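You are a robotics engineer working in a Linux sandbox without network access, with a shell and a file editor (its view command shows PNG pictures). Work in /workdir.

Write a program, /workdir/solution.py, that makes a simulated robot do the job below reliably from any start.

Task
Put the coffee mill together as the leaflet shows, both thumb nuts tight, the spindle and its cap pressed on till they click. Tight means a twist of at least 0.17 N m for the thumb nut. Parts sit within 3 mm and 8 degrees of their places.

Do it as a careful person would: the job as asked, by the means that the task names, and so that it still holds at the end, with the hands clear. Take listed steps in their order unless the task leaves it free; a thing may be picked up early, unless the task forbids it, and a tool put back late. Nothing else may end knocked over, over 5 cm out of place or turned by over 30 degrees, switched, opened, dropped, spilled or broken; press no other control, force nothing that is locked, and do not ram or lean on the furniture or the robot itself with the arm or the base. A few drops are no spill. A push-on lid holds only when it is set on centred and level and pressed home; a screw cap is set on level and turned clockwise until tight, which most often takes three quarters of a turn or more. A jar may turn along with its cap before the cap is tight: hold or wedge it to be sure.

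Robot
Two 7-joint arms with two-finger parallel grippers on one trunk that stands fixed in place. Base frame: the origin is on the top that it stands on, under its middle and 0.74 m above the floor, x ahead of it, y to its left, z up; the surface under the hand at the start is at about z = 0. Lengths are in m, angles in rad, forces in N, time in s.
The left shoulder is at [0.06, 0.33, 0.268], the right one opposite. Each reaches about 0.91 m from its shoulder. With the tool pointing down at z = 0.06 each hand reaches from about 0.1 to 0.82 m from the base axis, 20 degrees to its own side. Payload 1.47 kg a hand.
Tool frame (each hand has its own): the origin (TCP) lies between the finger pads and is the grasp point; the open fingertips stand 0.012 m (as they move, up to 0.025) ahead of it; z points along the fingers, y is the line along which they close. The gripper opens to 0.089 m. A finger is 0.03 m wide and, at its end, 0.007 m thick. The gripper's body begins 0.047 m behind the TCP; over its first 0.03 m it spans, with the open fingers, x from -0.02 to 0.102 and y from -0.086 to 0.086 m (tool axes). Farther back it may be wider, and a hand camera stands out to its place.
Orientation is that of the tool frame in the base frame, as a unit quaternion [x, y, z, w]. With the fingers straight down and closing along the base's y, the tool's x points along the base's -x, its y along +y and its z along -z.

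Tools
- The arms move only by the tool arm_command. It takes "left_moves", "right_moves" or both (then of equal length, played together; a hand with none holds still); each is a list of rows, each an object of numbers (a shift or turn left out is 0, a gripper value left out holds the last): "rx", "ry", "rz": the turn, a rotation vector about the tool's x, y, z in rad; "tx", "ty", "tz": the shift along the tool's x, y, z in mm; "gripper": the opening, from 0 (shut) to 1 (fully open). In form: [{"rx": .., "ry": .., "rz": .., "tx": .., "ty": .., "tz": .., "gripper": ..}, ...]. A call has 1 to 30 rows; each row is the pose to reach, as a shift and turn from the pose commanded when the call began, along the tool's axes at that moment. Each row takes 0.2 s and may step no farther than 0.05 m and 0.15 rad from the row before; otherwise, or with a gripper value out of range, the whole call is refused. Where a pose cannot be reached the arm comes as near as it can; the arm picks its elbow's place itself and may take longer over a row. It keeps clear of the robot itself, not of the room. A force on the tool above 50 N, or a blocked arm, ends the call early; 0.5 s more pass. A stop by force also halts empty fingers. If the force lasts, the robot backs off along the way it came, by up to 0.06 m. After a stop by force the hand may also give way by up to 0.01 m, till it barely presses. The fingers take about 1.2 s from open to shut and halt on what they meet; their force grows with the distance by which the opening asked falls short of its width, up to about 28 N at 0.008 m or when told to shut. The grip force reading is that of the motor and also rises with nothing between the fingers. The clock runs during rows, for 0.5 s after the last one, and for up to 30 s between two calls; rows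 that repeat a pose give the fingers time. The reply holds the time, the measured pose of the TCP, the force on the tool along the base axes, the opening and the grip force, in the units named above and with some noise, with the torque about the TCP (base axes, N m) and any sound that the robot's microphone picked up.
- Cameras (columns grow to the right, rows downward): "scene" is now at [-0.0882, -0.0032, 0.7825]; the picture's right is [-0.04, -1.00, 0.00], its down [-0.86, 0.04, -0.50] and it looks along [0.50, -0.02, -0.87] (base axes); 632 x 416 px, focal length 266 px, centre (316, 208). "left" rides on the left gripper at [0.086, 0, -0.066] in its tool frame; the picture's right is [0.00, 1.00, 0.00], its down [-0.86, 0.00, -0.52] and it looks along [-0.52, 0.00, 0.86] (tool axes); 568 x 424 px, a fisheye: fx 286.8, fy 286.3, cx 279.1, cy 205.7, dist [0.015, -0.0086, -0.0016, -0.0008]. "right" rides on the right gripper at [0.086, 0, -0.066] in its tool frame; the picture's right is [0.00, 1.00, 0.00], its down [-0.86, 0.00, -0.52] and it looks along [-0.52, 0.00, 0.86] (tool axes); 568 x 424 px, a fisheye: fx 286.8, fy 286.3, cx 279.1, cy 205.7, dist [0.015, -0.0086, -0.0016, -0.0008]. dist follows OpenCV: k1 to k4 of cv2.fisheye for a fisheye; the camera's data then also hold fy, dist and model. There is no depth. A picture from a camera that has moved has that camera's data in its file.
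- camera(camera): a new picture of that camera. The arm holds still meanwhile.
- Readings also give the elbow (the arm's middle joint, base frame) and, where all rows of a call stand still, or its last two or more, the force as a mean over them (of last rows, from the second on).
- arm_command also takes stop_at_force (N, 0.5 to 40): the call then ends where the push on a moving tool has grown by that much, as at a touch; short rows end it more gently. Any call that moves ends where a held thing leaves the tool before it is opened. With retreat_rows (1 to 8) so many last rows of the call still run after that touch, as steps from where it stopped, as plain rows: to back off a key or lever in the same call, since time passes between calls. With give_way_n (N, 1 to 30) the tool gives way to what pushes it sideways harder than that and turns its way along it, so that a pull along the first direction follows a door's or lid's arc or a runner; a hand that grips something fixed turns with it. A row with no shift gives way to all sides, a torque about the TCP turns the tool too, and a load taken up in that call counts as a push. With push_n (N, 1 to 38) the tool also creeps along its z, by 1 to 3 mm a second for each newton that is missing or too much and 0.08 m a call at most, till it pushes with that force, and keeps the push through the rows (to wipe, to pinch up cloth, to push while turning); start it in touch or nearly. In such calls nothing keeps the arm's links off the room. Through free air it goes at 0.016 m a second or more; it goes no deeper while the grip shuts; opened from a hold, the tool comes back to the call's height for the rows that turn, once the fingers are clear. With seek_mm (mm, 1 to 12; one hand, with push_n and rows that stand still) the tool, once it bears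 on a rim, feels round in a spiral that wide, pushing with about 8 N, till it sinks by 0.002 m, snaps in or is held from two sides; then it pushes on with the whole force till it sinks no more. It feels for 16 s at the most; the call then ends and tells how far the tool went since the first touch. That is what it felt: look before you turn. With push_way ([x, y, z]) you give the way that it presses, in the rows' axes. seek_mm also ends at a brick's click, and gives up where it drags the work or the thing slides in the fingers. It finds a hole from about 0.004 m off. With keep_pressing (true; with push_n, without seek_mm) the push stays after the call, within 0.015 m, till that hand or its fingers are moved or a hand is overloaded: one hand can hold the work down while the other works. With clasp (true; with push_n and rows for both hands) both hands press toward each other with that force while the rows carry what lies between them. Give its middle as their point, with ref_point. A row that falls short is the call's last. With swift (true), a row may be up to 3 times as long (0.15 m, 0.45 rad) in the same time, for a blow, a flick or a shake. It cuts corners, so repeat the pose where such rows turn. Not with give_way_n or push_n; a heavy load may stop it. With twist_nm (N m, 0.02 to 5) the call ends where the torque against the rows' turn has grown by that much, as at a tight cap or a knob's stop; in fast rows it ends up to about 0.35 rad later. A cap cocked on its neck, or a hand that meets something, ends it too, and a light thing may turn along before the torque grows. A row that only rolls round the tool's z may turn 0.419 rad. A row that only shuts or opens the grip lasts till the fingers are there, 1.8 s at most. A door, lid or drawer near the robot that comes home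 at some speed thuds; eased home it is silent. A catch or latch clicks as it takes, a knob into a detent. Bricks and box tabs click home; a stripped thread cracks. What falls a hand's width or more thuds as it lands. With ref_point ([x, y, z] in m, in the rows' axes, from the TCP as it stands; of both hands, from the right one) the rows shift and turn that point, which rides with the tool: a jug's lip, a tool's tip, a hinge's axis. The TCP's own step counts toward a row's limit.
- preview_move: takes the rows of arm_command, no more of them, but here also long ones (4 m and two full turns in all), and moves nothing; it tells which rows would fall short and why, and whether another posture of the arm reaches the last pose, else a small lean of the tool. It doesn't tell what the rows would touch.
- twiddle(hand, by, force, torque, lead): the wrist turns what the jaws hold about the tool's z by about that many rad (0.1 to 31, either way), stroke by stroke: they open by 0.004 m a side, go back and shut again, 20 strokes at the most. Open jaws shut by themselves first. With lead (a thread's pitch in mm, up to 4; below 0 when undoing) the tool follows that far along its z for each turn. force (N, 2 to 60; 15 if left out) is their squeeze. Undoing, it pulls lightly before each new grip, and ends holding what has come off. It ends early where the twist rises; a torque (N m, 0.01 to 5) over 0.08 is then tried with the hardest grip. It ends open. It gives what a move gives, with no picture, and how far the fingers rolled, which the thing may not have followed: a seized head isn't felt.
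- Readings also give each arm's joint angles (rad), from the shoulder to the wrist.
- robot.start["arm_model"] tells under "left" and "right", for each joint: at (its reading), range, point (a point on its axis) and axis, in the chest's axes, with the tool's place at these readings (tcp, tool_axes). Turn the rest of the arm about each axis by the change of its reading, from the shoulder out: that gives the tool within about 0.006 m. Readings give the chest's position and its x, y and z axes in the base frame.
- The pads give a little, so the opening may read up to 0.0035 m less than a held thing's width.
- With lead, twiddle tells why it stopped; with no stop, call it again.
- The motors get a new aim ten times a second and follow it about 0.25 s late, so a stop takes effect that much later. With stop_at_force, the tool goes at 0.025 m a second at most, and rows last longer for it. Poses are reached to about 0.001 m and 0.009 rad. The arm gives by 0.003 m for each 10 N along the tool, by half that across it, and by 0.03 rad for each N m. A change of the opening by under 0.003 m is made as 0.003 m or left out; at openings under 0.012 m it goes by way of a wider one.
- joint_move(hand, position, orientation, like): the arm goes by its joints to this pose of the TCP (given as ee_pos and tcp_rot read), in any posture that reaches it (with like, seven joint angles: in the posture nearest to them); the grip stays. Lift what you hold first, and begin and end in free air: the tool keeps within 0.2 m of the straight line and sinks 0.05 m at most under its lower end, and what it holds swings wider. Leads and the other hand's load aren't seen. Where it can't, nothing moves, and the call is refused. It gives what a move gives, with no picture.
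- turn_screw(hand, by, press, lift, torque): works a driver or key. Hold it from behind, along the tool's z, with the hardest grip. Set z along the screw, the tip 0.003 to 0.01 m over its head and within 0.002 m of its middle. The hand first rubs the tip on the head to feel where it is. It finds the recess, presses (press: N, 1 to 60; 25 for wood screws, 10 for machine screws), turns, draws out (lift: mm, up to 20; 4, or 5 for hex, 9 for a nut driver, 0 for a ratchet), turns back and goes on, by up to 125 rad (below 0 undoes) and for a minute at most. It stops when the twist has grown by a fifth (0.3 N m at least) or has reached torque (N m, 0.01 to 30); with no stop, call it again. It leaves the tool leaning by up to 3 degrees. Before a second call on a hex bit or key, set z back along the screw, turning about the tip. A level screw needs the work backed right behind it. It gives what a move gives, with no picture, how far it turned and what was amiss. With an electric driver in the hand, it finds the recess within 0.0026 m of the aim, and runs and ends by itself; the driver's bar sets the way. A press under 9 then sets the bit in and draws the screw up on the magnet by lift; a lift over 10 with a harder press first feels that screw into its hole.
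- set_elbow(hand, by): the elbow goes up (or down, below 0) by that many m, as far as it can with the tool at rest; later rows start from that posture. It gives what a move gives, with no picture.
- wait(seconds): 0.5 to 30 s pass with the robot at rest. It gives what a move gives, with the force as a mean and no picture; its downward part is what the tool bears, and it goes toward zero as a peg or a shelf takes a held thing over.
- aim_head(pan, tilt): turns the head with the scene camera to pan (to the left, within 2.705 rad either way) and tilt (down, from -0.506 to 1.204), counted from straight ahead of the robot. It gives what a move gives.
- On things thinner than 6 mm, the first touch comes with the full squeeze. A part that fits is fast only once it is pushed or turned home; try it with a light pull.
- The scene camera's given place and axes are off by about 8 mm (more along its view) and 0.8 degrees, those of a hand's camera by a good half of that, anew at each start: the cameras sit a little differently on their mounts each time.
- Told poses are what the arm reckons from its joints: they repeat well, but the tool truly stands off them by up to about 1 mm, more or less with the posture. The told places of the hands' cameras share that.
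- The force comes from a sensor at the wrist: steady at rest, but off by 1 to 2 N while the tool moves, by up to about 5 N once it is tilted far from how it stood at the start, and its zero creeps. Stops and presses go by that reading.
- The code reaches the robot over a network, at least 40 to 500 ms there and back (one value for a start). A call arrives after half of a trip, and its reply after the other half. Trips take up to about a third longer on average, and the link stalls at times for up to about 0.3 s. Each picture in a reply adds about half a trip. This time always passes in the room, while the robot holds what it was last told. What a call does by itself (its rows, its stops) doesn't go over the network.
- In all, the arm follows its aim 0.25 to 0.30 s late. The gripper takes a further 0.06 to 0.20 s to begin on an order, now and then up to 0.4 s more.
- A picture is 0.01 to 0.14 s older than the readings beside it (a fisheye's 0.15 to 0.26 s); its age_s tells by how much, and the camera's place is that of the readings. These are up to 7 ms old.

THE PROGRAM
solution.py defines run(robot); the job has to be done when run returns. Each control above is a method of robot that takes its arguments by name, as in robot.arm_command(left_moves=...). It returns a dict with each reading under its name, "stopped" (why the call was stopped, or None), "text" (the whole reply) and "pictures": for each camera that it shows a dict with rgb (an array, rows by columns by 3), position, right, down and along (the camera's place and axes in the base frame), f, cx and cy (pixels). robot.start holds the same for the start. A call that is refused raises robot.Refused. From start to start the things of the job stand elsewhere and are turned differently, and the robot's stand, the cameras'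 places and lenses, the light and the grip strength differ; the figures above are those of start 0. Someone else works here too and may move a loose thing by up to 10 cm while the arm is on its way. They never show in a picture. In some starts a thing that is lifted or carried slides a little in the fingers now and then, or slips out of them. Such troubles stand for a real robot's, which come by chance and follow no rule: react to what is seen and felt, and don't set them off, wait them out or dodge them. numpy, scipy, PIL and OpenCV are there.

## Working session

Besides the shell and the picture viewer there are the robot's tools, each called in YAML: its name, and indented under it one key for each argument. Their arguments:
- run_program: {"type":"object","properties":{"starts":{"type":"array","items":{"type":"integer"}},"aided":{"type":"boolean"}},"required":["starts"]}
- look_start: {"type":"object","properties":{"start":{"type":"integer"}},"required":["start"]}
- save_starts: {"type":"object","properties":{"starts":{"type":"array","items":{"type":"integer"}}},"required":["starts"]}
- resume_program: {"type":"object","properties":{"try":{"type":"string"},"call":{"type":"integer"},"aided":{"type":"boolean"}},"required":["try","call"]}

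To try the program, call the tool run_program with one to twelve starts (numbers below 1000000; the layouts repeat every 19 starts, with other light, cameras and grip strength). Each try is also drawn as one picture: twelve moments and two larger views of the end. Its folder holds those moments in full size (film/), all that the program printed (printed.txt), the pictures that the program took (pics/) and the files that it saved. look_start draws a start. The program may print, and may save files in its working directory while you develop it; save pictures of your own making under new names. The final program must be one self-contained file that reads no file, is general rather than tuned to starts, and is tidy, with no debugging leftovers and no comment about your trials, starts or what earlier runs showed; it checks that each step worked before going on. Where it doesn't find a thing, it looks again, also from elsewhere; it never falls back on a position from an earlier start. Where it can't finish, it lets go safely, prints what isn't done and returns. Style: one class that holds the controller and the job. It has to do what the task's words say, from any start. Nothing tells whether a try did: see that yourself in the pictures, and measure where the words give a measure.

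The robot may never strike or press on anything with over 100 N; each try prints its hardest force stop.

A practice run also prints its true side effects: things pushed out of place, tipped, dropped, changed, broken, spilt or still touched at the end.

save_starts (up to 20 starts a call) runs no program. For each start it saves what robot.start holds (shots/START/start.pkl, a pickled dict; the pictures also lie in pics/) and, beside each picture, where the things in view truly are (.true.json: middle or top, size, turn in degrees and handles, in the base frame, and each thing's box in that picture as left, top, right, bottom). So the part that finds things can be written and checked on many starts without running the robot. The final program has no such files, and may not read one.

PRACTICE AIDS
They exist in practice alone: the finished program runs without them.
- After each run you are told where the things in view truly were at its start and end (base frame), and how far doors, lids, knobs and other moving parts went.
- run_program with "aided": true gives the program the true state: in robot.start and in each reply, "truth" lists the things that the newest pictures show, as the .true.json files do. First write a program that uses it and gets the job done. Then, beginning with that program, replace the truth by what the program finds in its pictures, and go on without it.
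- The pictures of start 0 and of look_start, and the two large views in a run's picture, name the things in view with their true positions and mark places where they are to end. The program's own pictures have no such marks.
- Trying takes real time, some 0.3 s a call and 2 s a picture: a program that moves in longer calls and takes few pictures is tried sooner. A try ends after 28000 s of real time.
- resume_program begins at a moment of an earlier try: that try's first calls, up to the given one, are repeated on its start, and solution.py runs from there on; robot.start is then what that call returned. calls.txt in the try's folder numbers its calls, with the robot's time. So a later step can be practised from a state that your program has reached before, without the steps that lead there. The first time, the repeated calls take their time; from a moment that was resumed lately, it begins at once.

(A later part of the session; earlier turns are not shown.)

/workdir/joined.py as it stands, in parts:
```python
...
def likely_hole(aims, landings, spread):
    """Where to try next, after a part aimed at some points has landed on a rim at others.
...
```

```bash
cd /workdir && sed -n 260,480p src/l_work.py
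```

```text
            dip = np.interp(out, (ALL_OUT - 35, ALL_OUT - 18), (0, 1.5 * DEG))
            return self.drawer_at(out, up, aside) @ edge @ spin(dip * EY) @ inverse(edge) @ inverse(held.hold)

        self.travel(hand, goal(ALL_OUT, 45), [goal(HALF_OUT, 0)])
        view = self.look(hand)
        self.refit_case(hand, view)
        if self.refit_hold(hand, view):
            return
        self.follow(hand, [goal(ALL_OUT, up) for up in (38, 31, 24, 17, 12)], stop_at_force=5)
        floor = self.lower(hand, goal(ALL_OUT, 0), beyond=4)
        if floor > 9:
            self.barred.append((hand, goal(HALF_OUT, 0)))
            raise Trouble("the drawer does not come down to its ledge")
        floor = 0 if floor < -3.5 else floor
        for up, aside in ((0, 0), (-0.8, 0), (0.8, 0), (0, 1.5), (0, -1.5)):
            self.follow(hand, [goal(ALL_OUT + 2, floor + up + 2, aside), goal(ALL_OUT, floor + up, aside)])
            outs = [*np.arange(ALL_OUT - 2, ALL_OUT - 17, -2), *np.linspace(ALL_OUT - 20, HALF_OUT, 10)]
            out = ALL_OUT
            for force in (5, 8, 10):
                self.follow(hand, [goal(o, floor + up, aside) for o in outs if o < out], stop_at_force=force)
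                out = (goal(0, 0) - self.tool(hand))[:3, 3] @ self.case[:3, 1]
                print("  in", round(floor, 1), up, aside, round(out - HALF_OUT, 1), self.force(hand) @ self.case[:3, :3])
                if out < HALF_OUT + 12:
                    self.built["drawer"] = Record(kind="drawer", home=False,
                                                  pose=inverse(self.case) @ self.drawer_at(out))
                    return self.let_go(hand, stance.opening, 45)
                if out > ALL_OUT - 16:
                    break
            self.glide(hand, goal(ALL_OUT, floor + up, aside), 8)
        self.lift(hand, 45)
        raise Trouble("the drawer would not go in")

    def deliver(self, hand):
        """Fits the held part in; one that is in the way or will not go in this grip is set down."""
        held = self.held[hand]
        patience = 2 if abs(held.grip.lean) > 30 else 3
        stance = held.step and held.tries < patience and self.stance(self.place_site(hand, held.step), held.grip)
        held.tries += 1
        if not stance:
            self.put_away(hand)
        elif held.step == "drawer":
            self.slide_drawer_in(hand, stance)
        else:
            self.thread_on(hand, held.step, stance)

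    # ------------------------------------------------------------ pushing, pressing and screwing home

    def approach(self, ways, opening):
        """Takes a free hand to the start of the easiest of several ways; gives the hand and the way's number."""
        options = []
        for hand in HANDS:
            obstacles = self.obstacles(hand)
            for k, way in enumerate([] if self.held[hand] else ways):
                free = clearance(hand_body(opening), way[:2], obstacles, 3) >= 3
                plan = free and self.posture(hand, way, obstacles)
                if plan:
                    change = 0.3 * length(plan.joints - self.joints(hand)) + 0.5 * angle_between(way[0][:3, 2], -EZ)
                    options.append((plan.cost + change + (hand != self.busy), hand, k))
        if not options:
            raise NoWay("no hand gets there")
        _, hand, k = min(options)
        self.set_fingers(hand, opening)
        self.travel(hand, ways[k][0], ways[k][1:])
        return hand, k

    def push_drawer_home(self):
        """Pushes the drawer's knob with shut fingers till the drawer stops."""
        drawer, inward = self.built["drawer"], self.case[:3, 1]
        out = STEPS["drawer"].pose[1, 3] - drawer.pose[1, 3] + 9

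        def pusher(axes, out, up=0.0):
            points = hand_body(0).points @ axes.T
            height = 21 - points[:, 2].min()
            front = (points[points[:, 2] + height < 36] @ inward).max()
            knob = apply(self.drawer_at(out), SHAPES["drawer"].hull[:, 0].min() * EX)
            return pose(knob * [1, 1, 0] - front * inward + (height + up) * EZ, axes)

        choices = [tool_axes(heading_of(inward) + a * DEG, lean * DEG) for a, lean in (
            (0, 0), (180, 0), (90, 0), (-90, 0), (0, -20), (180, 20), (0, 14), (180, -14), (0, 30), (180, -30))]
        choices = [axes for axes in choices if clearance(hand_body(0), [pusher(axes, -2)], self.mill(["drawer"])) > 4]
        hand, k = self.approach([[pusher(axes, out, 45), pusher(axes, out), pusher(axes, 0)] for axes in choices], 0)
        axes = choices[k]
        if not self.close_in(hand, pusher(axes, out)):
            drawer.pose = shifted(drawer.pose, -10 * EY)
            raise Trouble("something is in the way of the drawer's knob")
        for force in (4, 9):
            if out > 2.5:
                outs = np.linspace(out - 3, -8, int(out / 3) + 3)
                self.follow(hand, [pusher(axes, o) for o in outs], stop_at_force=force)
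                out = (pusher(axes, 0) - self.tool(hand))[:3, 3] @ inward
                print("  pushed", round(out, 1), self.force(hand))
        drawer.pose = shifted(STEPS["drawer"].pose, -out * EY)
        self.follow(hand, [pusher(axes, out + 8, up) for up in (0, 25, 60)])
        if not -6.5 < out < 3:
            raise Trouble("the drawer did not go home")
        drawer.pose = STEPS["drawer"].pose

    def over(self, name, height, opening):
        """Brings a free hand over a built part; gives it and its pose with the fingertips at a height on the part."""
        def goal(heading):
            at = apply(self.case @ self.built[name].pose, height * EZ)
            return pose(at + tip_reach(min(opening, 24)) * EZ, tool_axes(heading * DEG))

        hand, k = self.approach([[shifted(goal(a), h * EZ) for h in (45, 25, 0)] for a in range(0, 360, 15)], opening)
        self.refit_case(hand, self.look(hand))
        return hand, goal(15 * k)

    def press_from_above(self):
        """Presses the spindle's top, or the cap on it, with shut fingers till it clicks."""
        name = "cap" if "cap" in self.built else "spindle"
        hand, goal = self.over(name, SHAPES[name].hull[:, 2].max(), 0)
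        self.snapped = False
        self.glide(hand, shifted(goal, 20 * EZ), 12)
        self.lower(hand, goal, (0, 6))
        self.press(hand, (22, 32))
        print("  on top", (self.tool(hand) - goal)[2, 3])
        home = self.snapped or abs((self.tool(hand) - goal)[2, 3]) < 2
        self.lift(hand, 30)
        if not home:
            raise Trouble("the " + name + " did not click")

    def screw(self, name, turns):
        """Turns a thumb nut down its post by so many turns or till it is tight; tells whether it is."""
        nut = self.built[name]
        hand, goal = self.over(name, 5, 38)
        if not self.close_in(hand, goal):
            raise Trouble("something is in the way of the thumb nut")
        self.set_fingers(hand, 0)
        if abs(self.opening(hand) - WAISTS["nut"][0]) > 3:
            del self.built[name]
            self.let_go(hand, 38, 45)
            raise Trouble("the thumb nut is not on its post")
        angle, twist = 2 * np.pi * turns, 0.0
        while angle > 0.2 and twist < 0.8 * TIGHT:
            reply = self.call("twiddle", hand=hand, by=float(min(angle, 31)), torque=TIGHT, lead=PITCH)
            rolled, why = reply.get("fingers rolled", 0.0), str(reply["stopped"])
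            angle -= max(rolled, 1.0)
            nut.pose[2, 3] = max(nut.pose[2, 3] - PITCH * rolled / (2 * np.pi), NUT_DOWN)
            twist = TIGHT if "torque asked" in why else max(map(float, re.findall(r"([\d.]+) N m", why)), default=0)
            print("  twiddled", name, rolled, reply["strokes"], reply["stopped"], round(nut.pose[2, 3], 2))
        tight = twist >= 0.8 * TIGHT
        if tight and nut.pose[2, 3] > NUT_DOWN + 2.5:
            self.call("twiddle", hand=hand, by=-2 * np.pi, lead=-PITCH)
            nut.pose[2, 3], tight = nut.pose[2, 3] + PITCH, False
        self.let_go(hand, 38, 45)
        return tight

    def drive_home(self, name):
        """Makes a part that is in its place fast. The nuts are drawn up in turn, so that the bridge stays level."""
        if name == "drawer":
            self.push_drawer_home()
        elif name in PRESSES:
            self.press_from_above()
        elif name == "first nut":
            self.screw(name, (self.built[name].pose[2, 3] - NUT_DOWN - 0.6) / PITCH)
        elif not all(self.screw(nut, 8) for nut in (name, "first nut", name)):
            raise Trouble("a thumb nut did not get tight")
        self.built[name].home = True

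    # ------------------------------------------------------------ the job

    def advance(self, name):
        """Does the next thing that a step needs while its part is loose: a search, a closer look or a grip."""
        kind, seat = STEPS[name].kind, self.seat(name)[:3, 3]
        if kind in self.missing() and length((self.last_seen.get(kind, seat + 99) - seat)[:2]) < 30:
            if self.check_seat(name, self.look_round(seat + 10 * EZ, 170, 45, 2)):
                return
        part = self.fetch(name)
        if not part.sure:
            return self.inspect(part)
        for mover, plan, step in self.moves(name, part):
            if not mover.sure:
                return self.inspect(mover)
            if plan:
                print("  plan", name, "|", mover.kind, step, plan.hand, plan.grip.lean, plan.grip.pivot[2, 3], round(plan.cost, 1))
                return self.take(mover, plan, step)
        self.barred.clear()
        if part.score < 0.6 or not self.drag_out(part):
            self.doubt(part)
            raise Trouble("no grip was found for the " + kind)

    def to_do(self):
        return [name for name in STEPS if name not in self.built or not self.built[name].home]

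    def work_on(self, name):
        holder = next((hand for hand in HANDS if self.held[hand]), None)
        if self.unseen:
            self.survey()
        elif self.case_in_doubt:
            self.find_case_again()
        elif holder:
            self.deliver(holder)
        elif name in self.built:
            self.drive_home(name)
        else:
            self.advance(name)

    def assemble(self):
        """Works through the leaflet's steps, getting over troubles on the way, and says what is left undone."""
        efforts, troubles = Counter(), Counter()
        while self.to_do():
            name = self.to_do()[0]
            efforts[name] += 1
            if efforts[name] > 50 or troubles[name] > 15:
                break
            if efforts[name] == 1:
                self.barred.clear()
            try:
                self.work_on(name)
            except Trouble as trouble:
                troubles[name] += 1
                print(f"Trouble at {self.now['time_s']:.0f} s, with the {name}: {trouble}.")
                with suppress(Trouble):
                    self.rise(self.busy)
        for hand, _ in itertools.product(HANDS, range(2)):
            with suppress(Trouble):
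                if self.held[hand]:
                    self.put_away(hand)
                self.park(hand)
        print("Not done: " + ", ".join(self.to_do()) if self.to_do() else "The coffee mill is put together.")
```

```bash
cd /workdir && cat dev_full.py devrun.py build.py lib.py && diff solution.py dev_full.py && echo same; cat t_st2.py
```

```text
import os; os.environ['OPENBLAS_NUM_THREADS']='1'
import sys; sys.path.insert(0,'/workdir')
from devrun import *
import contextlib
RESUME=None
STOP=None
DROPS=None
class Stop(Exception): pass
def run(robot):
    rec=Rec(robot); m=rec.m=MillAssembler(rec); t0=time.process_time(); last='ended'
    work=MillAssembler.work_on
    def hooked(self,name):
        if not self.unseen and name!=rec.tag and not any(self.held.values()):
            rec.tag=name; checkpoint(m,rec,name)
            if name==STOP: raise Stop()
        work(self,name)
    MillAssembler.work_on=hooked
    take=MillAssembler.take; rng=np.random.default_rng(start_no()); todo=list(DROPS or [])
    def dropping(self,part,plan,step):
        take(self,part,plan,step)
        if step in todo:
            todo.remove(step); hand=plan.hand; held=self.held[hand]
            self.lift(hand,rng.uniform(30,90)); self.glide(hand,self.tool(hand)@spin(EY*rng.choice([-1,1])*rng.uniform(10,30)*DEG))
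            self.held[hand]=None; self.last_seen[held.kind]=self.tool(hand)[:3,3]; self.set_fingers(hand,held.grip.width+12)
            raise Trouble('TEST DROP of the '+held.kind)
    MillAssembler.take=dropping
    insp=MillAssembler.inspect
    def inspecting(self,part):
        insp(self,part)
        for t in getattr(rec,'latest',[]):
            if NAMES.get(t['name'])==part.kind: print('    TRUE',part.kind,t['centre'],'tilt',t['tilt'],'| believed',[middle_of(p).round(1).tolist() for p in self.loose if p.kind==part.kind])
    MillAssembler.inspect=inspecting
    with contextlib.redirect_stdout(rec.log):
      try:
        if RESUME: restore(m,'/workdir/runs/'+RESUME)
        else: rec.tag='survey'
        m.assemble()
      except Stop: last='stopped'
      except Exception as e: print(traceback.format_exc()); last=f'FAILED at {rec.tag}: {e!r}'
    rec.log.flush()
    text=open('log.txt').read()
    print(last,'todo',m.to_do()[:1],'cpu',round(time.process_time()-t0),'troubles',text.count('Trouble at'),'pokes',text.count('  poke'),'pops',text.count('pop'),'thuds',text.count('thud'))
    rec.save()
from lib import *
import traceback
class Rec:
    """wraps a robot: logs calls, keeps pictures with the readings"""
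    def __init__(s,robot): s._r=robot; s.start=robot.start; s.Refused=robot.Refused; s.last=robot.start; s.shots=[]; s.n=0; s.truth={}; s.log=open('log.txt','w'); s.tag=''; s._t(robot.start)
    def _t(s,r):
        if r.get('truth'): s.latest=r['truth']
    def __getattr__(s,name):
        def f(**k):
            try: r=getattr(s._r,name)(**k)
            except s.Refused as e:
                print('REFUSED',name,str(e)[:200],file=s.log,flush=True); raise
            s.n+=1; s._t(r)
            if 'left_ee_pos' in r: s.last=r
            h=k.get('hand') or k.get('camera') or ('left' if 'left_moves' in k else 'right' if 'right_moves' in k else None)
            if name=='camera':
                p=dict(r['pictures'][k['camera']]); p.update(hand=k['camera'],now={a:b for a,b in s.last.items() if a not in('pictures','text','truth')},truth=r.get('truth'),n=s.n,tag=s.tag)
                p['png']=cv2.imencode('.png',p.pop('rgb'))[1]
                s.shots.append(p); print(s.n,'camera',h,'shot',len(s.shots)-1,file=s.log,flush=True)
                m=s.__dict__.get('m')
                if m is not None and h!='scene':
                    import copy
                    p['ctx']=copy.deepcopy(dict(held={a:b and Record(**{**vars(b),'view':None}) for a,b in m.held.items()},case=m.case,built=m.built,mount=m.mount,wood=m.wood))
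                    if m.held[h] and r.get('truth'):
                        k=m.held[h].kind; T=m.tool(h); want=apply(m.held[h].hold,SHAPES[k].middle)
                        for t in r['truth']:
                            c=apply(inverse(T),1000*np.array(t['centre']))
                            if NAMES.get(t['name'])==k and length(c-want)<40: print('    TRUE hold',k,c-want,'tilt',t['tilt'],round(angle_between((T@m.held[h].hold)[:3,2],EZ)/DEG,1),'SLID' if length((c-want)[[0,2]])>2.5 else '',file=s.log,flush=True)
            elif name!='wait' and h:
                ex=[l for l in r['text'].split('\n') if not l.startswith(('left_','right_','chest','head','time_s','right joints','left joints'))]
                opt={a:b for a,b in k.items() if not a.endswith('_moves') and a not in('hand','position','orientation','like')}
                if h+'_moves' in k: opt['rows']=len(k[h+'_moves']); opt['last']={a:round(b,2) for a,b in k[h+'_moves'][-1].items() if abs(b)>.005 or a=='gripper'}
                if 'left_ee_pos' in r: print(s.n,f"t={r['time_s']}",name,h,opt,'p',np.round(np.array(r[h+'_ee_pos'])*1000,1).tolist(),'F',r[h+'_ft_force'],'M',r[h+'_moment'],'o',round(r[h+'_opening']*1000,1),'g',r[h+'_gripper_force'],' '.join(ex)[:400],file=s.log,flush=True)
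                else: print(s.n,name,h,r['text'][:300],file=s.log,flush=True)
            return r
        return f
    def save(s):
        pickle.dump(s.shots,open('shots.pkl','wb'))
def load_shots(path):
    S=pickle.load(open(path+'/shots.pkl','rb'))
    for p in S:
        if 'png' in p: p['rgb']=cv2.imdecode(p['png'],1)
    return S
def shot_view(p,mount=None):
    h=p['hand']; v=make_view(p,h)
    if h=='scene': v.camera=v.told; return v
    n=p['now']; v.tool=pose(1000*np.array(n[h+'_ee_pos']),Rotation.from_quat(n[h+'_tcp_rot']).as_matrix())
    v.camera=v.tool@(MOUNT if mount is None else mount[h]); v.blinds=placed(gripper(round(1000*n[h+'_opening'])),v.tool); del v.blinds[1:5]
    return v
class Fake:
    class Refused(Exception): pass
    def __init__(s,st): s.start=st
LAY=pickle.load(open('/workdir/layouts.pkl','rb'))
def lay(s,name): return [t for t in LAY[s%19] if NAMES.get(t['name'],t['name'])==name]
def truth_part(t):
    n=NAMES[t['name']]
    return Record(kind=n,pose=truth_pose(t),tilt=t['tilt'],views=[])
def truth_world(m,s):
    L=LAY[s%19]
    m.loose=[truth_part(t) for t in L if t['name'] in NAMES and 'case' not in t['name']]
    g=lambda k:[p for p in m.loose if p.kind==k][0].pose
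    R=turn(EZ*heading_of(g('bridge')[:3,0])); A=pose(g('bridge')[:3,3]*[1,1,0]-R@[-45,80,0],R)
    a=heading_of(g('spindle')[:3,3]-g('washer')[:3,3])-np.arctan2(150,85); R=turn(EZ*a); B=pose(g('spindle')[:3,3]*[1,1,0]-R@[80,80,0],R)
    m.fixtures+=[moved(part_body('crank board'),A),moved(part_body('burr board'),B)]; m.unseen=[]; m.boards=[A,B]
def checkpoint(m,rec,name):
    st={k:v for k,v in vars(m).items() if k not in('robot','now')}
    st['loose']=[Record(**{**vars(p),'views':[],'sure':p.sure and p.level}) for p in m.loose]
    pickle.dump(st,open(f'state_{name.replace(" ","_")}.pkl','wb')); print('--- checkpoint',name,'after call',rec.n,'t',m.now['time_s'],file=rec.log,flush=True)
def restore(m,path): vars(m).update(pickle.load(open(path,'rb')))
def start_no():
    import os,re; return int(re.search(r'start(\d+)',os.getcwd()).group(1))
def fix_opening(m,s):
    if m.case[:3,0]@truth_pose(lay(s,'case')[0])[:3,0]<0: m.case=m.case@spin(EZ*np.pi)
import glob,re,sys,ast
DOC='''"""Puts a coffee mill together with two arms, as its leaflet shows.

The head's camera finds the table and the case, the hands' cameras find the parts. Each part is then
taken in a grip that suits both where it lies and where it is to sit, is lowered onto its seat by feel
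and is checked there. Parts that slip, or that someone moves, are sought again.

Lengths are in millimetres and angles in radians; a pose is a 4 x 4 matrix in the robot's base frame.
"""

'''
fs=sorted(glob.glob('/workdir/src/[a-y]_*.py')); out=DOC
for k,f in enumerate(fs):
    s=''.join(l for l in open(f) if not re.match(r'\s*print\("  ',l)).strip('\n')+'\n'
    out+=('' if k==0 else '\n' if s.startswith('    ') else '\n\n')+s
out+='\n\ndef run(robot):\n    MillAssembler(robot).assemble()\n'
open('/workdir/final.py','w').write(out)
tree=ast.parse(out)
for n,l in enumerate(out.split('\n'),1):
    if len(l)>120: print('long',n,len(l),l[:90])
# unused names
names=[x.id for x in ast.walk(tree) if isinstance(x,ast.Name) and isinstance(x.ctx,ast.Load)]+[x.attr for x in ast.walk(tree) if isinstance(x,ast.Attribute) and isinstance(x.ctx,ast.Load)]
for x in ast.walk(tree):
    if isinstance(x,ast.FunctionDef):
        if x.name not in names and x.name not in('run','__init__'): print('unused def',x.name)
        loads={y.id for y in ast.walk(x) if isinstance(y,ast.Name) and isinstance(y.ctx,ast.Load)}
        for v in {y.id for y in ast.walk(x) if isinstance(y,ast.Name) and isinstance(y.ctx,ast.Store)}|{a.arg for a in x.args.args}:
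            if v not in loads and v not in('_','self'): print('unused local',x.name,v)
    if isinstance(x,ast.Call) and getattr(x.func,'id','')=='Record':
        for k in x.keywords:
            if k.arg and k.arg not in names: print('unused field',k.arg)
    if isinstance(x,ast.Attribute) and isinstance(x.ctx,ast.Store) and x.attr not in names: print('unused attr',x.attr)
for x in tree.body:
    if isinstance(x,ast.Assign):
        for y in ast.walk(x):
            if isinstance(y,ast.Name) and isinstance(y.ctx,ast.Store) and y.id not in names: print('unused global',y.id)
print(out.count('\n'),'lines; prints:',out.count('print('))
import glob as _g, os as _o, linecache as _l
_src='\n\n'.join(open(_f).read().rstrip('\n')+'\n' for _f in sorted(_g.glob('/workdir/src/[a-y]_*.py')))
_name='/workdir/joined.py'
if not _o.path.exists(_name) or open(_name).read()!=_src: open(_name,'w').write(_src)
exec(compile(_src, _name, 'exec'), globals())
import pickle, json, time
NAMES={'coffee mill case':'case','grounds box':'drawer','cone burr':'cone','ring burr':'ring','burr spring':'spring','thrust washer':'washer','copper hopper':'hopper','bridge bar':'bridge','grind collar':'collar','crank arm':'crank','crank grip':'grip','mill spindle':'spindle','thumb nut':'nut','spindle cap':'cap'}
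def truth_pose(t):
    n=NAMES[t['name']]; R=turn(EZ*(t['yaw']+90*(n=='drawer'))*DEG)
    return pose(1000*np.array(t['centre'])-R@SHAPES[n].middle,R)
def crop(view,t,half,n=400,gain=1.4,things=(),raw=None):
    t=np.array(t,float); e=view.camera[:3,3]; a=unit(t-e)
    r=np.cross(a,EZ) if abs(a[2])<0.97 else -view.camera[:3,0]; r=unit(r-a*(r@a)); dn=np.cross(a,r)
    g=(np.arange(n)+.5)/n*2*half-half
    im=cv2.remap(view.rgb,project(view,t+g[None,:,None]*r+g[:,None,None]*dn).astype(np.float32),None,cv2.INTER_CUBIC)
    im=np.ascontiguousarray((255*np.clip(im/255.*gain,0,1)**0.8).astype(np.uint8))
    for k,(th,T) in enumerate(things):
        Y=traces(view,th,T).points-e; Y=Y*(((t-e)@a)/(Y@a))[:,None]+e-t
        for u,v in zip((Y@r+half)/(2*half)*n-.5,(Y@dn+half)/(2*half)*n-.5):
            cv2.circle(im,(int(u*8),int(v*8)),8,[(255,0,255),(0,255,0),(0,255,255)][k%3],-1,cv2.LINE_AA,3)
    return im
def save(name,ims,cols):
    h,w=ims[0].shape[:2]; rows=-(-len(ims)//cols); M=np.zeros((rows*h,cols*w,3),np.uint8)
    for i,im in enumerate(ims): M[i//cols*h:i//cols*h+h,i%cols*w:i%cols*w+w]=im
    cv2.imwrite(name,M[...,::-1])
np.set_printoptions(precision=2,suppress=True,linewidth=170)
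same
from devrun import *
def state(run,step,shot,lift=0):
    S=pickle.load(open('runs/'+run+'/shots.pkl','rb')); p=S[shot]
    m=MillAssembler(Fake(p['now'])); restore(m,'runs/'+run+'/state_'+step+'.pkl'); m.now=dict(p['now'])
    c=p['ctx']; m.held=c['held']; m.case=c['case']; m.built=c['built']
    for h,k in m.held.items():
        if k and any(q.kind==k.kind for q in m.loose):
            q=min([q for q in m.loose if q.kind==k.kind],key=lambda q:length(middle_of(q)-m.tool(h)[:3,3])); m.lose(q)
    if lift: put(m,p['hand'],shifted(m.tool(p['hand']),lift*EZ))
    return m
def put(m,h,T,q=None):
    if q is None:
        Q=postures(h,T); q=Q[np.argmin(length(Q-m.joints(h)))]
    m.now={**m.now,h+'_ee_pos':(T[:3,3]/1000).tolist(),h+'_tcp_rot':Rotation.from_matrix(T[:3,:3]).as_quat().tolist(),h+'_joint angles':list(q)}
def gaps(m,h,T,parked=False):
    return [(k,round(g,1)) for k,o in enumerate(m.obstacles(h,parked=parked)) if (g:=clearance(m.load(h),[T],[o],30))<30]
def armgaps(m,h,q):
    _,b,r=arm_frames(h,q)
    return [(k,np.round(g,0).tolist()) for k,o in enumerate(m.obstacles(h)) if (g:=-depth_in_any(o.solids,b[0])-r).min()<15]
```

```bash
cd /workdir && cat src/h_find.py src/i_parts.py
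```

```text
    # ------------------------------------------------------------ the room and the case

    def overview(self):
        """A picture of the whole table from the head, with both hands out of the way."""
        for hand in HANDS:
            self.park(hand, 300)
        self.call("aim_head", pan=0.0, tilt=1.08)
        self.call("wait", seconds=0.5)
        view = make_view(self.call("camera", camera="scene")["pictures"]["scene"], "scene")
        view.camera = view.told
        return view

    def find_room(self, view):
        """Finds the table and the leaflet roughly, in the head's picture."""
        found = []
        for kind, ahead, turns_by in (("table", 300, (-2, 0, 2)), ("leaflet", 480, range(-9, 10, 3))):
            poses = [pose((ahead, 0, 0), turn(EZ * a * DEG)) for a in turns_by]
            rough = best_match([view], SHAPES[kind], poses, grid((160, 260), 7), 1.5)
            found.append(fit([view], SHAPES[kind], rough, sliding(10, 0.05), (4, 2)).pose)
        self.place_room(*found)

    def refine_room(self, views):
        found = []
        for kind, T in (("table", self.table), ("leaflet", self.leaflet)):
            seen = sorted(views, key=lambda v: -len(traces(v, SHAPES[kind], T).points) / length(
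                apply(T, SHAPES[kind].hull) - v.camera[:3, 3]).min())[:8]
            poses = [T @ spin(EZ * a * DEG) for a in (-1.5, 0, 1.5)]
            rough = best_match(seen, SHAPES[kind], poses, grid(36, 3), 1.5)
            found.append(fit(seen, SHAPES[kind], rough, sliding(4, 0.02), (4, 2)).pose)
            print("  room", kind, step_between(T, found[-1])[[0, 1, 5]] * [1, 1, 57], found[-1][:2, 3])
        self.place_room(*found)

    def place_room(self, table, leaflet):
        """Sets up the walls, which stand along the table's far and left edges, and the leaflet."""
        self.table, self.leaflet = table, leaflet
        self.room = FLOOR + [moved(slab, pose(table[:3, 3])) for slab in SURROUNDINGS]
        sheet = block((-3, 60), (-214, 214), (-30, 306), "paper")
        prop = block((60, 195), (-214, 214), (0, 110), "paper")
        self.fixtures[:1] = [moved(body([*placed([sheet], spin(EY * 29.3 * DEG)), prop], 12), leaflet)]

    def spot_case(self, view):
        """The case's rough pose, from the green patch whose edges suit it best."""
        shifts = grid((330, 480), 5) + [350, 0, 0]
        colour = np.log(sample(view.rgb, project(view, (shifts + 45 * EZ).reshape(193, -1, 3))) + 14)
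        green = (colour[..., 1] - np.maximum(colour[..., 0], colour[..., 2] - 0.03) > 0.02).astype(np.float32)
        green = cv2.blur(green, (23, 23)).ravel()
        green[apply(inverse(self.leaflet), shifts)[:, 0] > -40] *= 0.5
        at = shifts[np.argmax(green)]
        poses = [pose(at, turn(EZ * a * DEG)) for a in range(0, 180, 5)]
        return best_match([view], SHAPES["case"], poses, grid(30, 3), 0)

    def case_in(self, view, near, reach):
        """The case's pose in one hand's view, near a pose or its quarter turn."""
        poses = [near @ spin(EZ * (a + b) * DEG) for a in (0, 90) for b in range(-9, 10, 3)]
        rough = best_match([view], SHAPES["case"], poses, grid(reach, 3), 1.5)
        return fit([view], SHAPES["case"], rough, [6, 6, 6, 0.02, 0.02, 0.05], (4, 3, 2))

    def calibrate(self, hand, views):
        """Finds how the hand's camera truly sits, from views of the case from several sides."""
        corners = SHAPES["case"].points[::25]
        seen = [(view, self.case_in(view, self.case, 24)) for view in views]
        marks = []
        for view, found in seen:
            T = found.pose if found.pose[:3, 0] @ self.case[:3, 0] > 0 else found.pose @ spin(EZ * np.pi)
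            marks.append(project(view, apply(T, corners)))

        def unpack(x):
            return nudged(self.case, np.r_[x[:2], 0, 0, 0, x[2]]), nudged(np.eye(4), x[3:])

        def misses(x):
            T, error = unpack(x)
            pixels = [project(recamera(view, error), apply(T, corners)) for view in views]
            return np.r_[np.ravel(np.array(pixels) - marks) / 3, x[3:] / LENS_SLACK]

        T, error = unpack(optimize.least_squares(misses, np.zeros(9), loss="soft_l1").x)
        found = fit([recamera(view, error) for view in views], SHAPES["case"], T, sliding(3, 0.02), (3, 2, 2),
                    lens=LENS_SLACK)
        self.mount[hand] = self.mount[hand] @ error @ found.error @ ROUNDING
        self.case = found.pose
        for view in views:
            view.camera = view.tool @ self.mount[hand]
        return found.support

    def study_case(self, hand):
        """Looks at the case from five sides and sets the hand's camera right by it."""
        middle = self.case[:3, 3] + 60 * EZ
        views = self.look_at(hand, middle, 260, heading_of(middle - shoulder(hand)), 20 * DEG)
        if not views:
            raise Trouble("no place to look at the case from")
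        self.case = upright(self.case_in(views[0], self.case, 30).pose)
        for side, slant, distance, aside in ((90, 55, 220, 0), (10, 25, 190, 60), (-90, 55, 220, 0),
                                             (190, 35, 280, -110)):
            side = heading_of(self.case[:3, 0]) + side * DEG
            target = middle + aside * level_way(side + np.pi / 2) - 0.4 * abs(aside) * level_way(side)
            views += self.look_at(hand, target, distance, side, slant * DEG)
        if self.calibrate(hand, views) < 0.25:
            raise Trouble("the case was not seen well")
        return views

    def find_opening(self, views):
        """Turns the case's frame so that its -y is the side where the wall is darker in the middle."""
        def wall(xs):
            return np.array(list(itertools.product(xs, [-52], (16, 22, 28, 34))))

        patches = wall((-20, -10, 0, 10, 20)), wall((-45, -37, 37, 45))
        shades = []
        for T in (self.case, self.case @ spin(EZ * np.pi)):
            total, weight = -0.2, 1.0
            for view in views:
                middle, flanks = (apply(T, p) for p in patches)
                eye, points = view.camera[:3, 3], np.r_[middle, flanks]
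                seen = in_picture(view, project(view, points)) & ~hidden(self.screens(view), points, eye)
                if seen.mean() > 0.7 and length(eye - T[:3, 3]) < 450:
                    tone = tints(sample(view.rgb, project(view, points)[None]))[0, :, 0]
                    inner = np.arange(len(points)) < len(middle)
                    share = 6 * (unit(eye - middle.mean(0)) @ -T[:3, 1]) ** 2
                    total += share * (np.median(tone[seen & inner]) - np.median(tone[seen & ~inner]))
                    weight += share
            edges = sum(agreement(v, SHAPES["case"], T, np.zeros((1, 3)))[0] for v in views)
            print("  opening", round(total / weight, 2), round(weight, 1), round(edges, 2))
            shades.append(total / weight - 2 * edges)
        if shades[1] < shades[0]:
            self.case = self.case @ spin(EZ * np.pi)
    # ------------------------------------------------------------ finding boards and parts

    def learn_wood(self, views):
        """Takes each camera's picture of the table's wood as the measure for its colours."""
        spots = apply(self.table, grid((300, 450), 25))
        for hand in HANDS:
            pixels = [(view, project(view, spots)) for view in views if view.hand == hand]
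            seen = np.concatenate([tints(sample(v.rgb, p[None]))[0, in_picture(v, p, 40)] for v, p in pixels])
            self.wood[hand] = np.median(seen[(seen[:, 1] > 0.03) & (seen[:, 2] < -0.06)], 0)
        for view in views:
            view.wood = self.wood[view.hand]

    def screens(self, view):
        """The solids that may hide a loose part from a view."""
        return view.blinds + [s for o in (*FRAME, *self.fixtures[:1], *self.mill()) for s in o.solids]

    def table_cells(self):
        return apply(self.table, grid((388, 592), 4) + 14 * EZ).reshape(-1, 195, 3)

    def table_map(self, views, stuff):
        """For each cell of the table, the odds that this stuff lies there."""
        cells = self.table_cells()
        total, weights = 0, 0.01
        for view in views:
            if "cells" not in view.fields:
                eye, pixels, coarse = view.camera[:3, 3], project(view, cells), cells[::3, ::3]
                free = ~hidden(self.screens(view), coarse.reshape(-1, 3), eye).reshape(coarse.shape[:2])
                free = cv2.erode(cv2.resize(free.astype(np.float32), cells.shape[1::-1]), None) > 0.99
                sharpness = (300 * eye[2] / length(cells - eye) ** 2) ** 4
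                weight = np.minimum(sharpness, 3) * free * in_picture(view, pixels, 8)
                view.fields["cells"] = np.float32(pixels), np.float32(weight)
            pixels, weight = view.fields["cells"]
            total, weights = total + weight * likeness(view, stuff, pixels), weights + weight
        return total / weights

    def views_of(self, point, views, count):
        """The views that show a point best, from different sides."""
        views = [v for v in views if in_picture(v, project(v, point), 25)]
        around = point + [[0, 0, 0], [9, 9, 0], [-9, 9, 0], [0, -12, 0]]
        views = [v for v in views if not hidden(self.screens(v), around, v.camera[:3, 3]).any()]
        chosen = []
        while views and len(chosen) < count:
            def cost(view):
                way = view.camera[:3, 3] - point
                alike = sum(max(0, 0.5 - angle_between(way, v.camera[:3, 3] - point)) for v in chosen)
                return length(way) * (1 + alike + max(0, angle_between(way, EZ) - 0.7))
            costs = [cost(view) for view in views]
            if chosen and min(costs) > 620:
                break
            chosen.append(views.pop(int(np.argmin(costs))))
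        return chosen

    def find_boards(self, views):
        """Finds the two blue boards, and the parts that are still on their stands."""
        cells = self.table_cells()
        labels, count = ndimage.label(ndimage.binary_opening(self.table_map(views, "blue") > 0.5, iterations=2))
        sizes = ndimage.sum_labels(labels > 0, labels, range(1, count + 1))
        patches = [cells[labels == k + 1, :2] for k in np.argsort(sizes)[::-1][:2] if sizes[k] > 1200]
        if len(patches) == 1 and len(patches[0]) > 4500:
            halves = patches[0][:, 1] > np.median(patches[0][:, 1])
            patches = [patches[0][halves], patches[0][~halves]]
        for patch in patches:
            (x, y), _, angle = cv2.minAreaRect(patch.astype(np.float32))
            seen = self.views_of(np.array([x, y, 8]), views, 4)
            poses = [pose((x, y, 0), turn(EZ * (angle + a + b) * DEG)) for a in (0, 90) for b in (-4, -2, 0, 2, 4)]
            T = best_match(seen, SHAPES["board"], poses, grid(15, 3), 1.5)
            T = fit(seen, SHAPES["board"], T, sliding(4, 0.03), (4, 2)).pose
            options = []
            for kind, half in itertools.product(STANDS, (0, np.pi)):
                board = T @ spin(EZ * half)
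                parts = [self.settle(k, board @ pose(at), views, on_stand=True) for k, at in STANDS[kind].items()]
                score = sum(agreement(v, SHAPES[kind], board, np.zeros((1, 3)))[0] / len(seen) for v in seen)
                options.append((score + 0.3 * max(p.score for p in parts), kind, board, parts))
            _, kind, board, parts = max(options, key=lambda option: option[0])
            self.boards.append(board)
            self.fixtures.append(moved(part_body(kind), board))
            self.stands += [(k, board @ pose(at)) for k, at in STANDS[kind].items()]
            self.loose += [part for part in parts if part.score > 0.5]

    def on_stands(self, kinds, views):
        """Parts of these kinds as they would be if they were on their stands."""
        return [self.settle(kind, T, views, on_stand=True) for kind, T in self.stands if kind in kinds]

    def rested(self, kind, T):
        """A pose that is all but resting on flat ground, made to rest on it."""
        thing, axis = SHAPES[kind], T[:3, 2]
        if np.ptp(self.ground(apply(T, thing.hull))):
            return T
        if abs(axis[2]) < 0.08 and kind != "grip":
            T = pose(apply(T, thing.middle), swing(axis, axis * [1, 1, 0]) @ T[:3, :3]) @ pose(-thing.middle)
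        hull = apply(T, thing.hull)
        gap = hull[:, 2].min() - self.ground(hull[0])
        return shifted(T, -gap * EZ) if abs(gap) < 4.5 else T

    def settle(self, kind, T, views, on_stand=False):
        """A part as the views show it near a pose; one that is all but level is taken as level."""
        thing = SHAPES[kind]
        views = self.views_of(apply(T, thing.middle), views, 4)
        if not views:
            return Record(kind=kind, pose=T, score=0.0, views=[], level=False, sure=False)
        about = 1e-4 if thing.round else 0.15
        level, doubt = on_stand, 0.2 * (len(views) == 1) - 0.15 * on_stand
        if not on_stand:
            T = fit(views, thing, T, [4, 4, 3, 0.25, 0.25, about], (4, 3, 2)).pose
            hull, tilt = apply(T, thing.hull), angle_between(T[:3, 2], EZ)
            under = self.ground(hull)
            level = tilt < (0.05 if np.ptp(under) else 0.3) and abs(hull[:, 2].min() - under.max()) < 4.5
            if level:
                T = pose(apply(T, thing.middle), upright(T)[:3, :3]) @ pose(-thing.middle)
                T[2, 3] = under.max()
            else:
                steady = np.ptp(under) > 0 or tilt > 2.9 or abs(tilt - np.pi / 2) < 0.35
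                doubt += (0.04 if steady else 0.15) + 0.05 * max(0, abs((hull[:, 2] - under).min()) - 1.2)
                if thing.round:
                    T = pose(T[:3, 3], turn(EZ * heading_of(T[:3, 2])) @ turn(EY * tilt))
        if level:
            T = fit(views, thing, T, sliding(2.5, about / 3), (3, 2)).pose
        score = float(rating(views, kind, T)[0] - doubt)
        score -= 0.2 * sum(k == kind and length(at - apply(T, thing.middle)) < 25 for k, at in self.doubts)
        return Record(kind=kind, pose=T if level else self.rested(kind, T), score=score, level=level,
                      views=[] if level else views, sure=on_stand or (level and score > 0.72 and len(views) > 1))

    def match(self, kind, at, views, tilts):
        """The part of this kind, resting on the ground near a point, that suits the views best."""
        thing = SHAPES[kind]
        seen = self.views_of(at, views, 2 + thing.round)
        if not seen:
            return self.settle(kind, pose(at), [])
        found, size = [], length(thing.hull - thing.middle).max()
        for axes in attitudes(kind, tilts):
            T = pose(at, axes) @ pose(-thing.middle)
            shifts, hull = grid(6 + 0.6 * size, 1.8 + size / 40), apply(T, thing.hull[::len(thing.hull) // 40 + 1])
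            rests = (self.ground(hull + shifts[:, None]) - hull[:, 2]).max(1)
            shifts[:, 2] = rests if thing.round else (rests + self.ground(at + shifts) - hull[:, 2].min()) / 2
            scores = rating(seen, kind, T, shifts, 0.6 + size / 70)
            found.append((scores.max(), shifted(T, shifts[np.argmax(scores)])))
        chosen = []
        for _, T in sorted(found, key=lambda item: -item[0]):
            if len(chosen) < 3 and all(length(step_between(T, other)[3:]) > 0.3 for other in chosen):
                chosen.append(T)
        return max((self.settle(kind, T, views) for T in chosen), key=lambda part: part.score)

    def candidates(self, kind, views, count):
        """Points where the table shows a patch of a part's stuff and size that nothing known explains."""
        thing, cells = SHAPES[kind], self.table_cells()
        stuff = thing.solids[0].stuff
        odds = self.table_map(views, stuff)
        if kind == "ring":
            odds = np.maximum(odds, self.table_map(views, "dark"))
        x, y, _ = np.moveaxis(apply(inverse(self.leaflet), cells), -1, 0)
        odds[(np.abs(y) < 222) & (np.abs(x - 20) < 30)] = 0
        for known in self.loose:
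            hull = apply(known.pose, SHAPES[known.kind].hull)
            if known.kind != "spindle" or not known.level:
                marks = apply(inverse(self.table), hull)[:, :2] / 4 + np.array(odds.shape[::-1]) // 2
                cv2.fillConvexPoly(odds, cv2.convexHull(marks.round().astype(np.int32)), 0)
        size = max(thing.solids[0].half[1], 7) / 4
        odds[:5] = odds[-5:] = odds[:, -5:] = 0
        response = cv2.GaussianBlur(odds, (0, 0), 0.6 * size) - cv2.GaussianBlur(odds, (0, 0), 1.8 * size)
        if thing.round and kind != "spindle":
            xx, xy, yy = (ndimage.gaussian_filter(odds, 0.8 * size, order) for order in ((0, 2), (1, 1), (2, 0)))
            response -= 0.5 * size ** 2 * np.hypot(xx - yy, 2 * xy)
        for _ in range(count):
            best = np.unravel_index(np.argmax(response), response.shape)
            if response[best] > 0.04:
                yield cells[best]
            response[length(cells - cells[best]) < 6 * size + 12] = 0

    def missing(self):
        kinds = [step.kind for name, step in STEPS.items() if name not in self.built]
        for part in (*self.loose, *filter(None, self.held.values())):
            if part.kind in kinds:
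                kinds.remove(part.kind)
        return kinds

    def admit(self, parts, least):
        """Takes the best of the parts found as known, if they are missed and stand in no other's place."""
        for part in sorted(parts, key=lambda p: -p.score):
            inside = apply(part.pose, np.concatenate(list(innards(part.kind).values())))
            taken = any(length(middle_of(p) - middle_of(part)) < 16
                        or np.mean(depth_in_any(placed(SHAPES[p.kind].solids, p.pose), inside) > 0) > 0.2
                        for p in self.loose)
            if part.score > least and part.kind in self.missing() and not taken:
                self.loose.append(part)

    def find_parts(self, views):
        """Looks for the missing parts in the views: first standing as they should, then any way round."""
        found = []
        for kind in sorted(set(self.missing()), key=lambda k: SHAPES[k].round):
            found += [self.match(kind, at, views, (0,)) for at in self.candidates(kind, views, 3 + (kind == "nut"))]
        self.admit(found, 0.78)
        found += self.on_stands(self.missing(), views)
        for kind in sorted(set(self.missing())):
            for at in self.candidates(kind, views, 4):
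                found += [self.match(kind, at, views, tilts) for tilts in ((0,), odd_tilts(kind))]
        self.admit(found, 0.5)
        print("  known", [(p.kind, round(p.score, 2), round(angle_between(p.pose[:3, 2], EZ) / DEG)) for p in self.loose if not p.sure], "missing", self.missing())
```

```bash
cd /workdir && python - <<'E'
from lib import *
t=time.time()
L=[]
aim=np.zeros(3)
for k in range(8):
    L.append((aim,aim+[0.1,0,50+0.1*k]))
    aim=likely_hole(*map(np.array,zip(*L)),1)
    print(aim,round(time.time()-t,2))
E
```

```text
[-0.8  0.   0. ] 0.02
[1. 0. 0.] 0.05
[ 0.2 -0.8  0. ] 0.08
[0.2 0.8 0. ] 0.1
[-0.8 -0.6  0. ] 0.13
[-0.8  0.8  0. ] 0.17
[0.4 0.  0. ] 0.2
[-1.6  0.   0. ] 0.25
```

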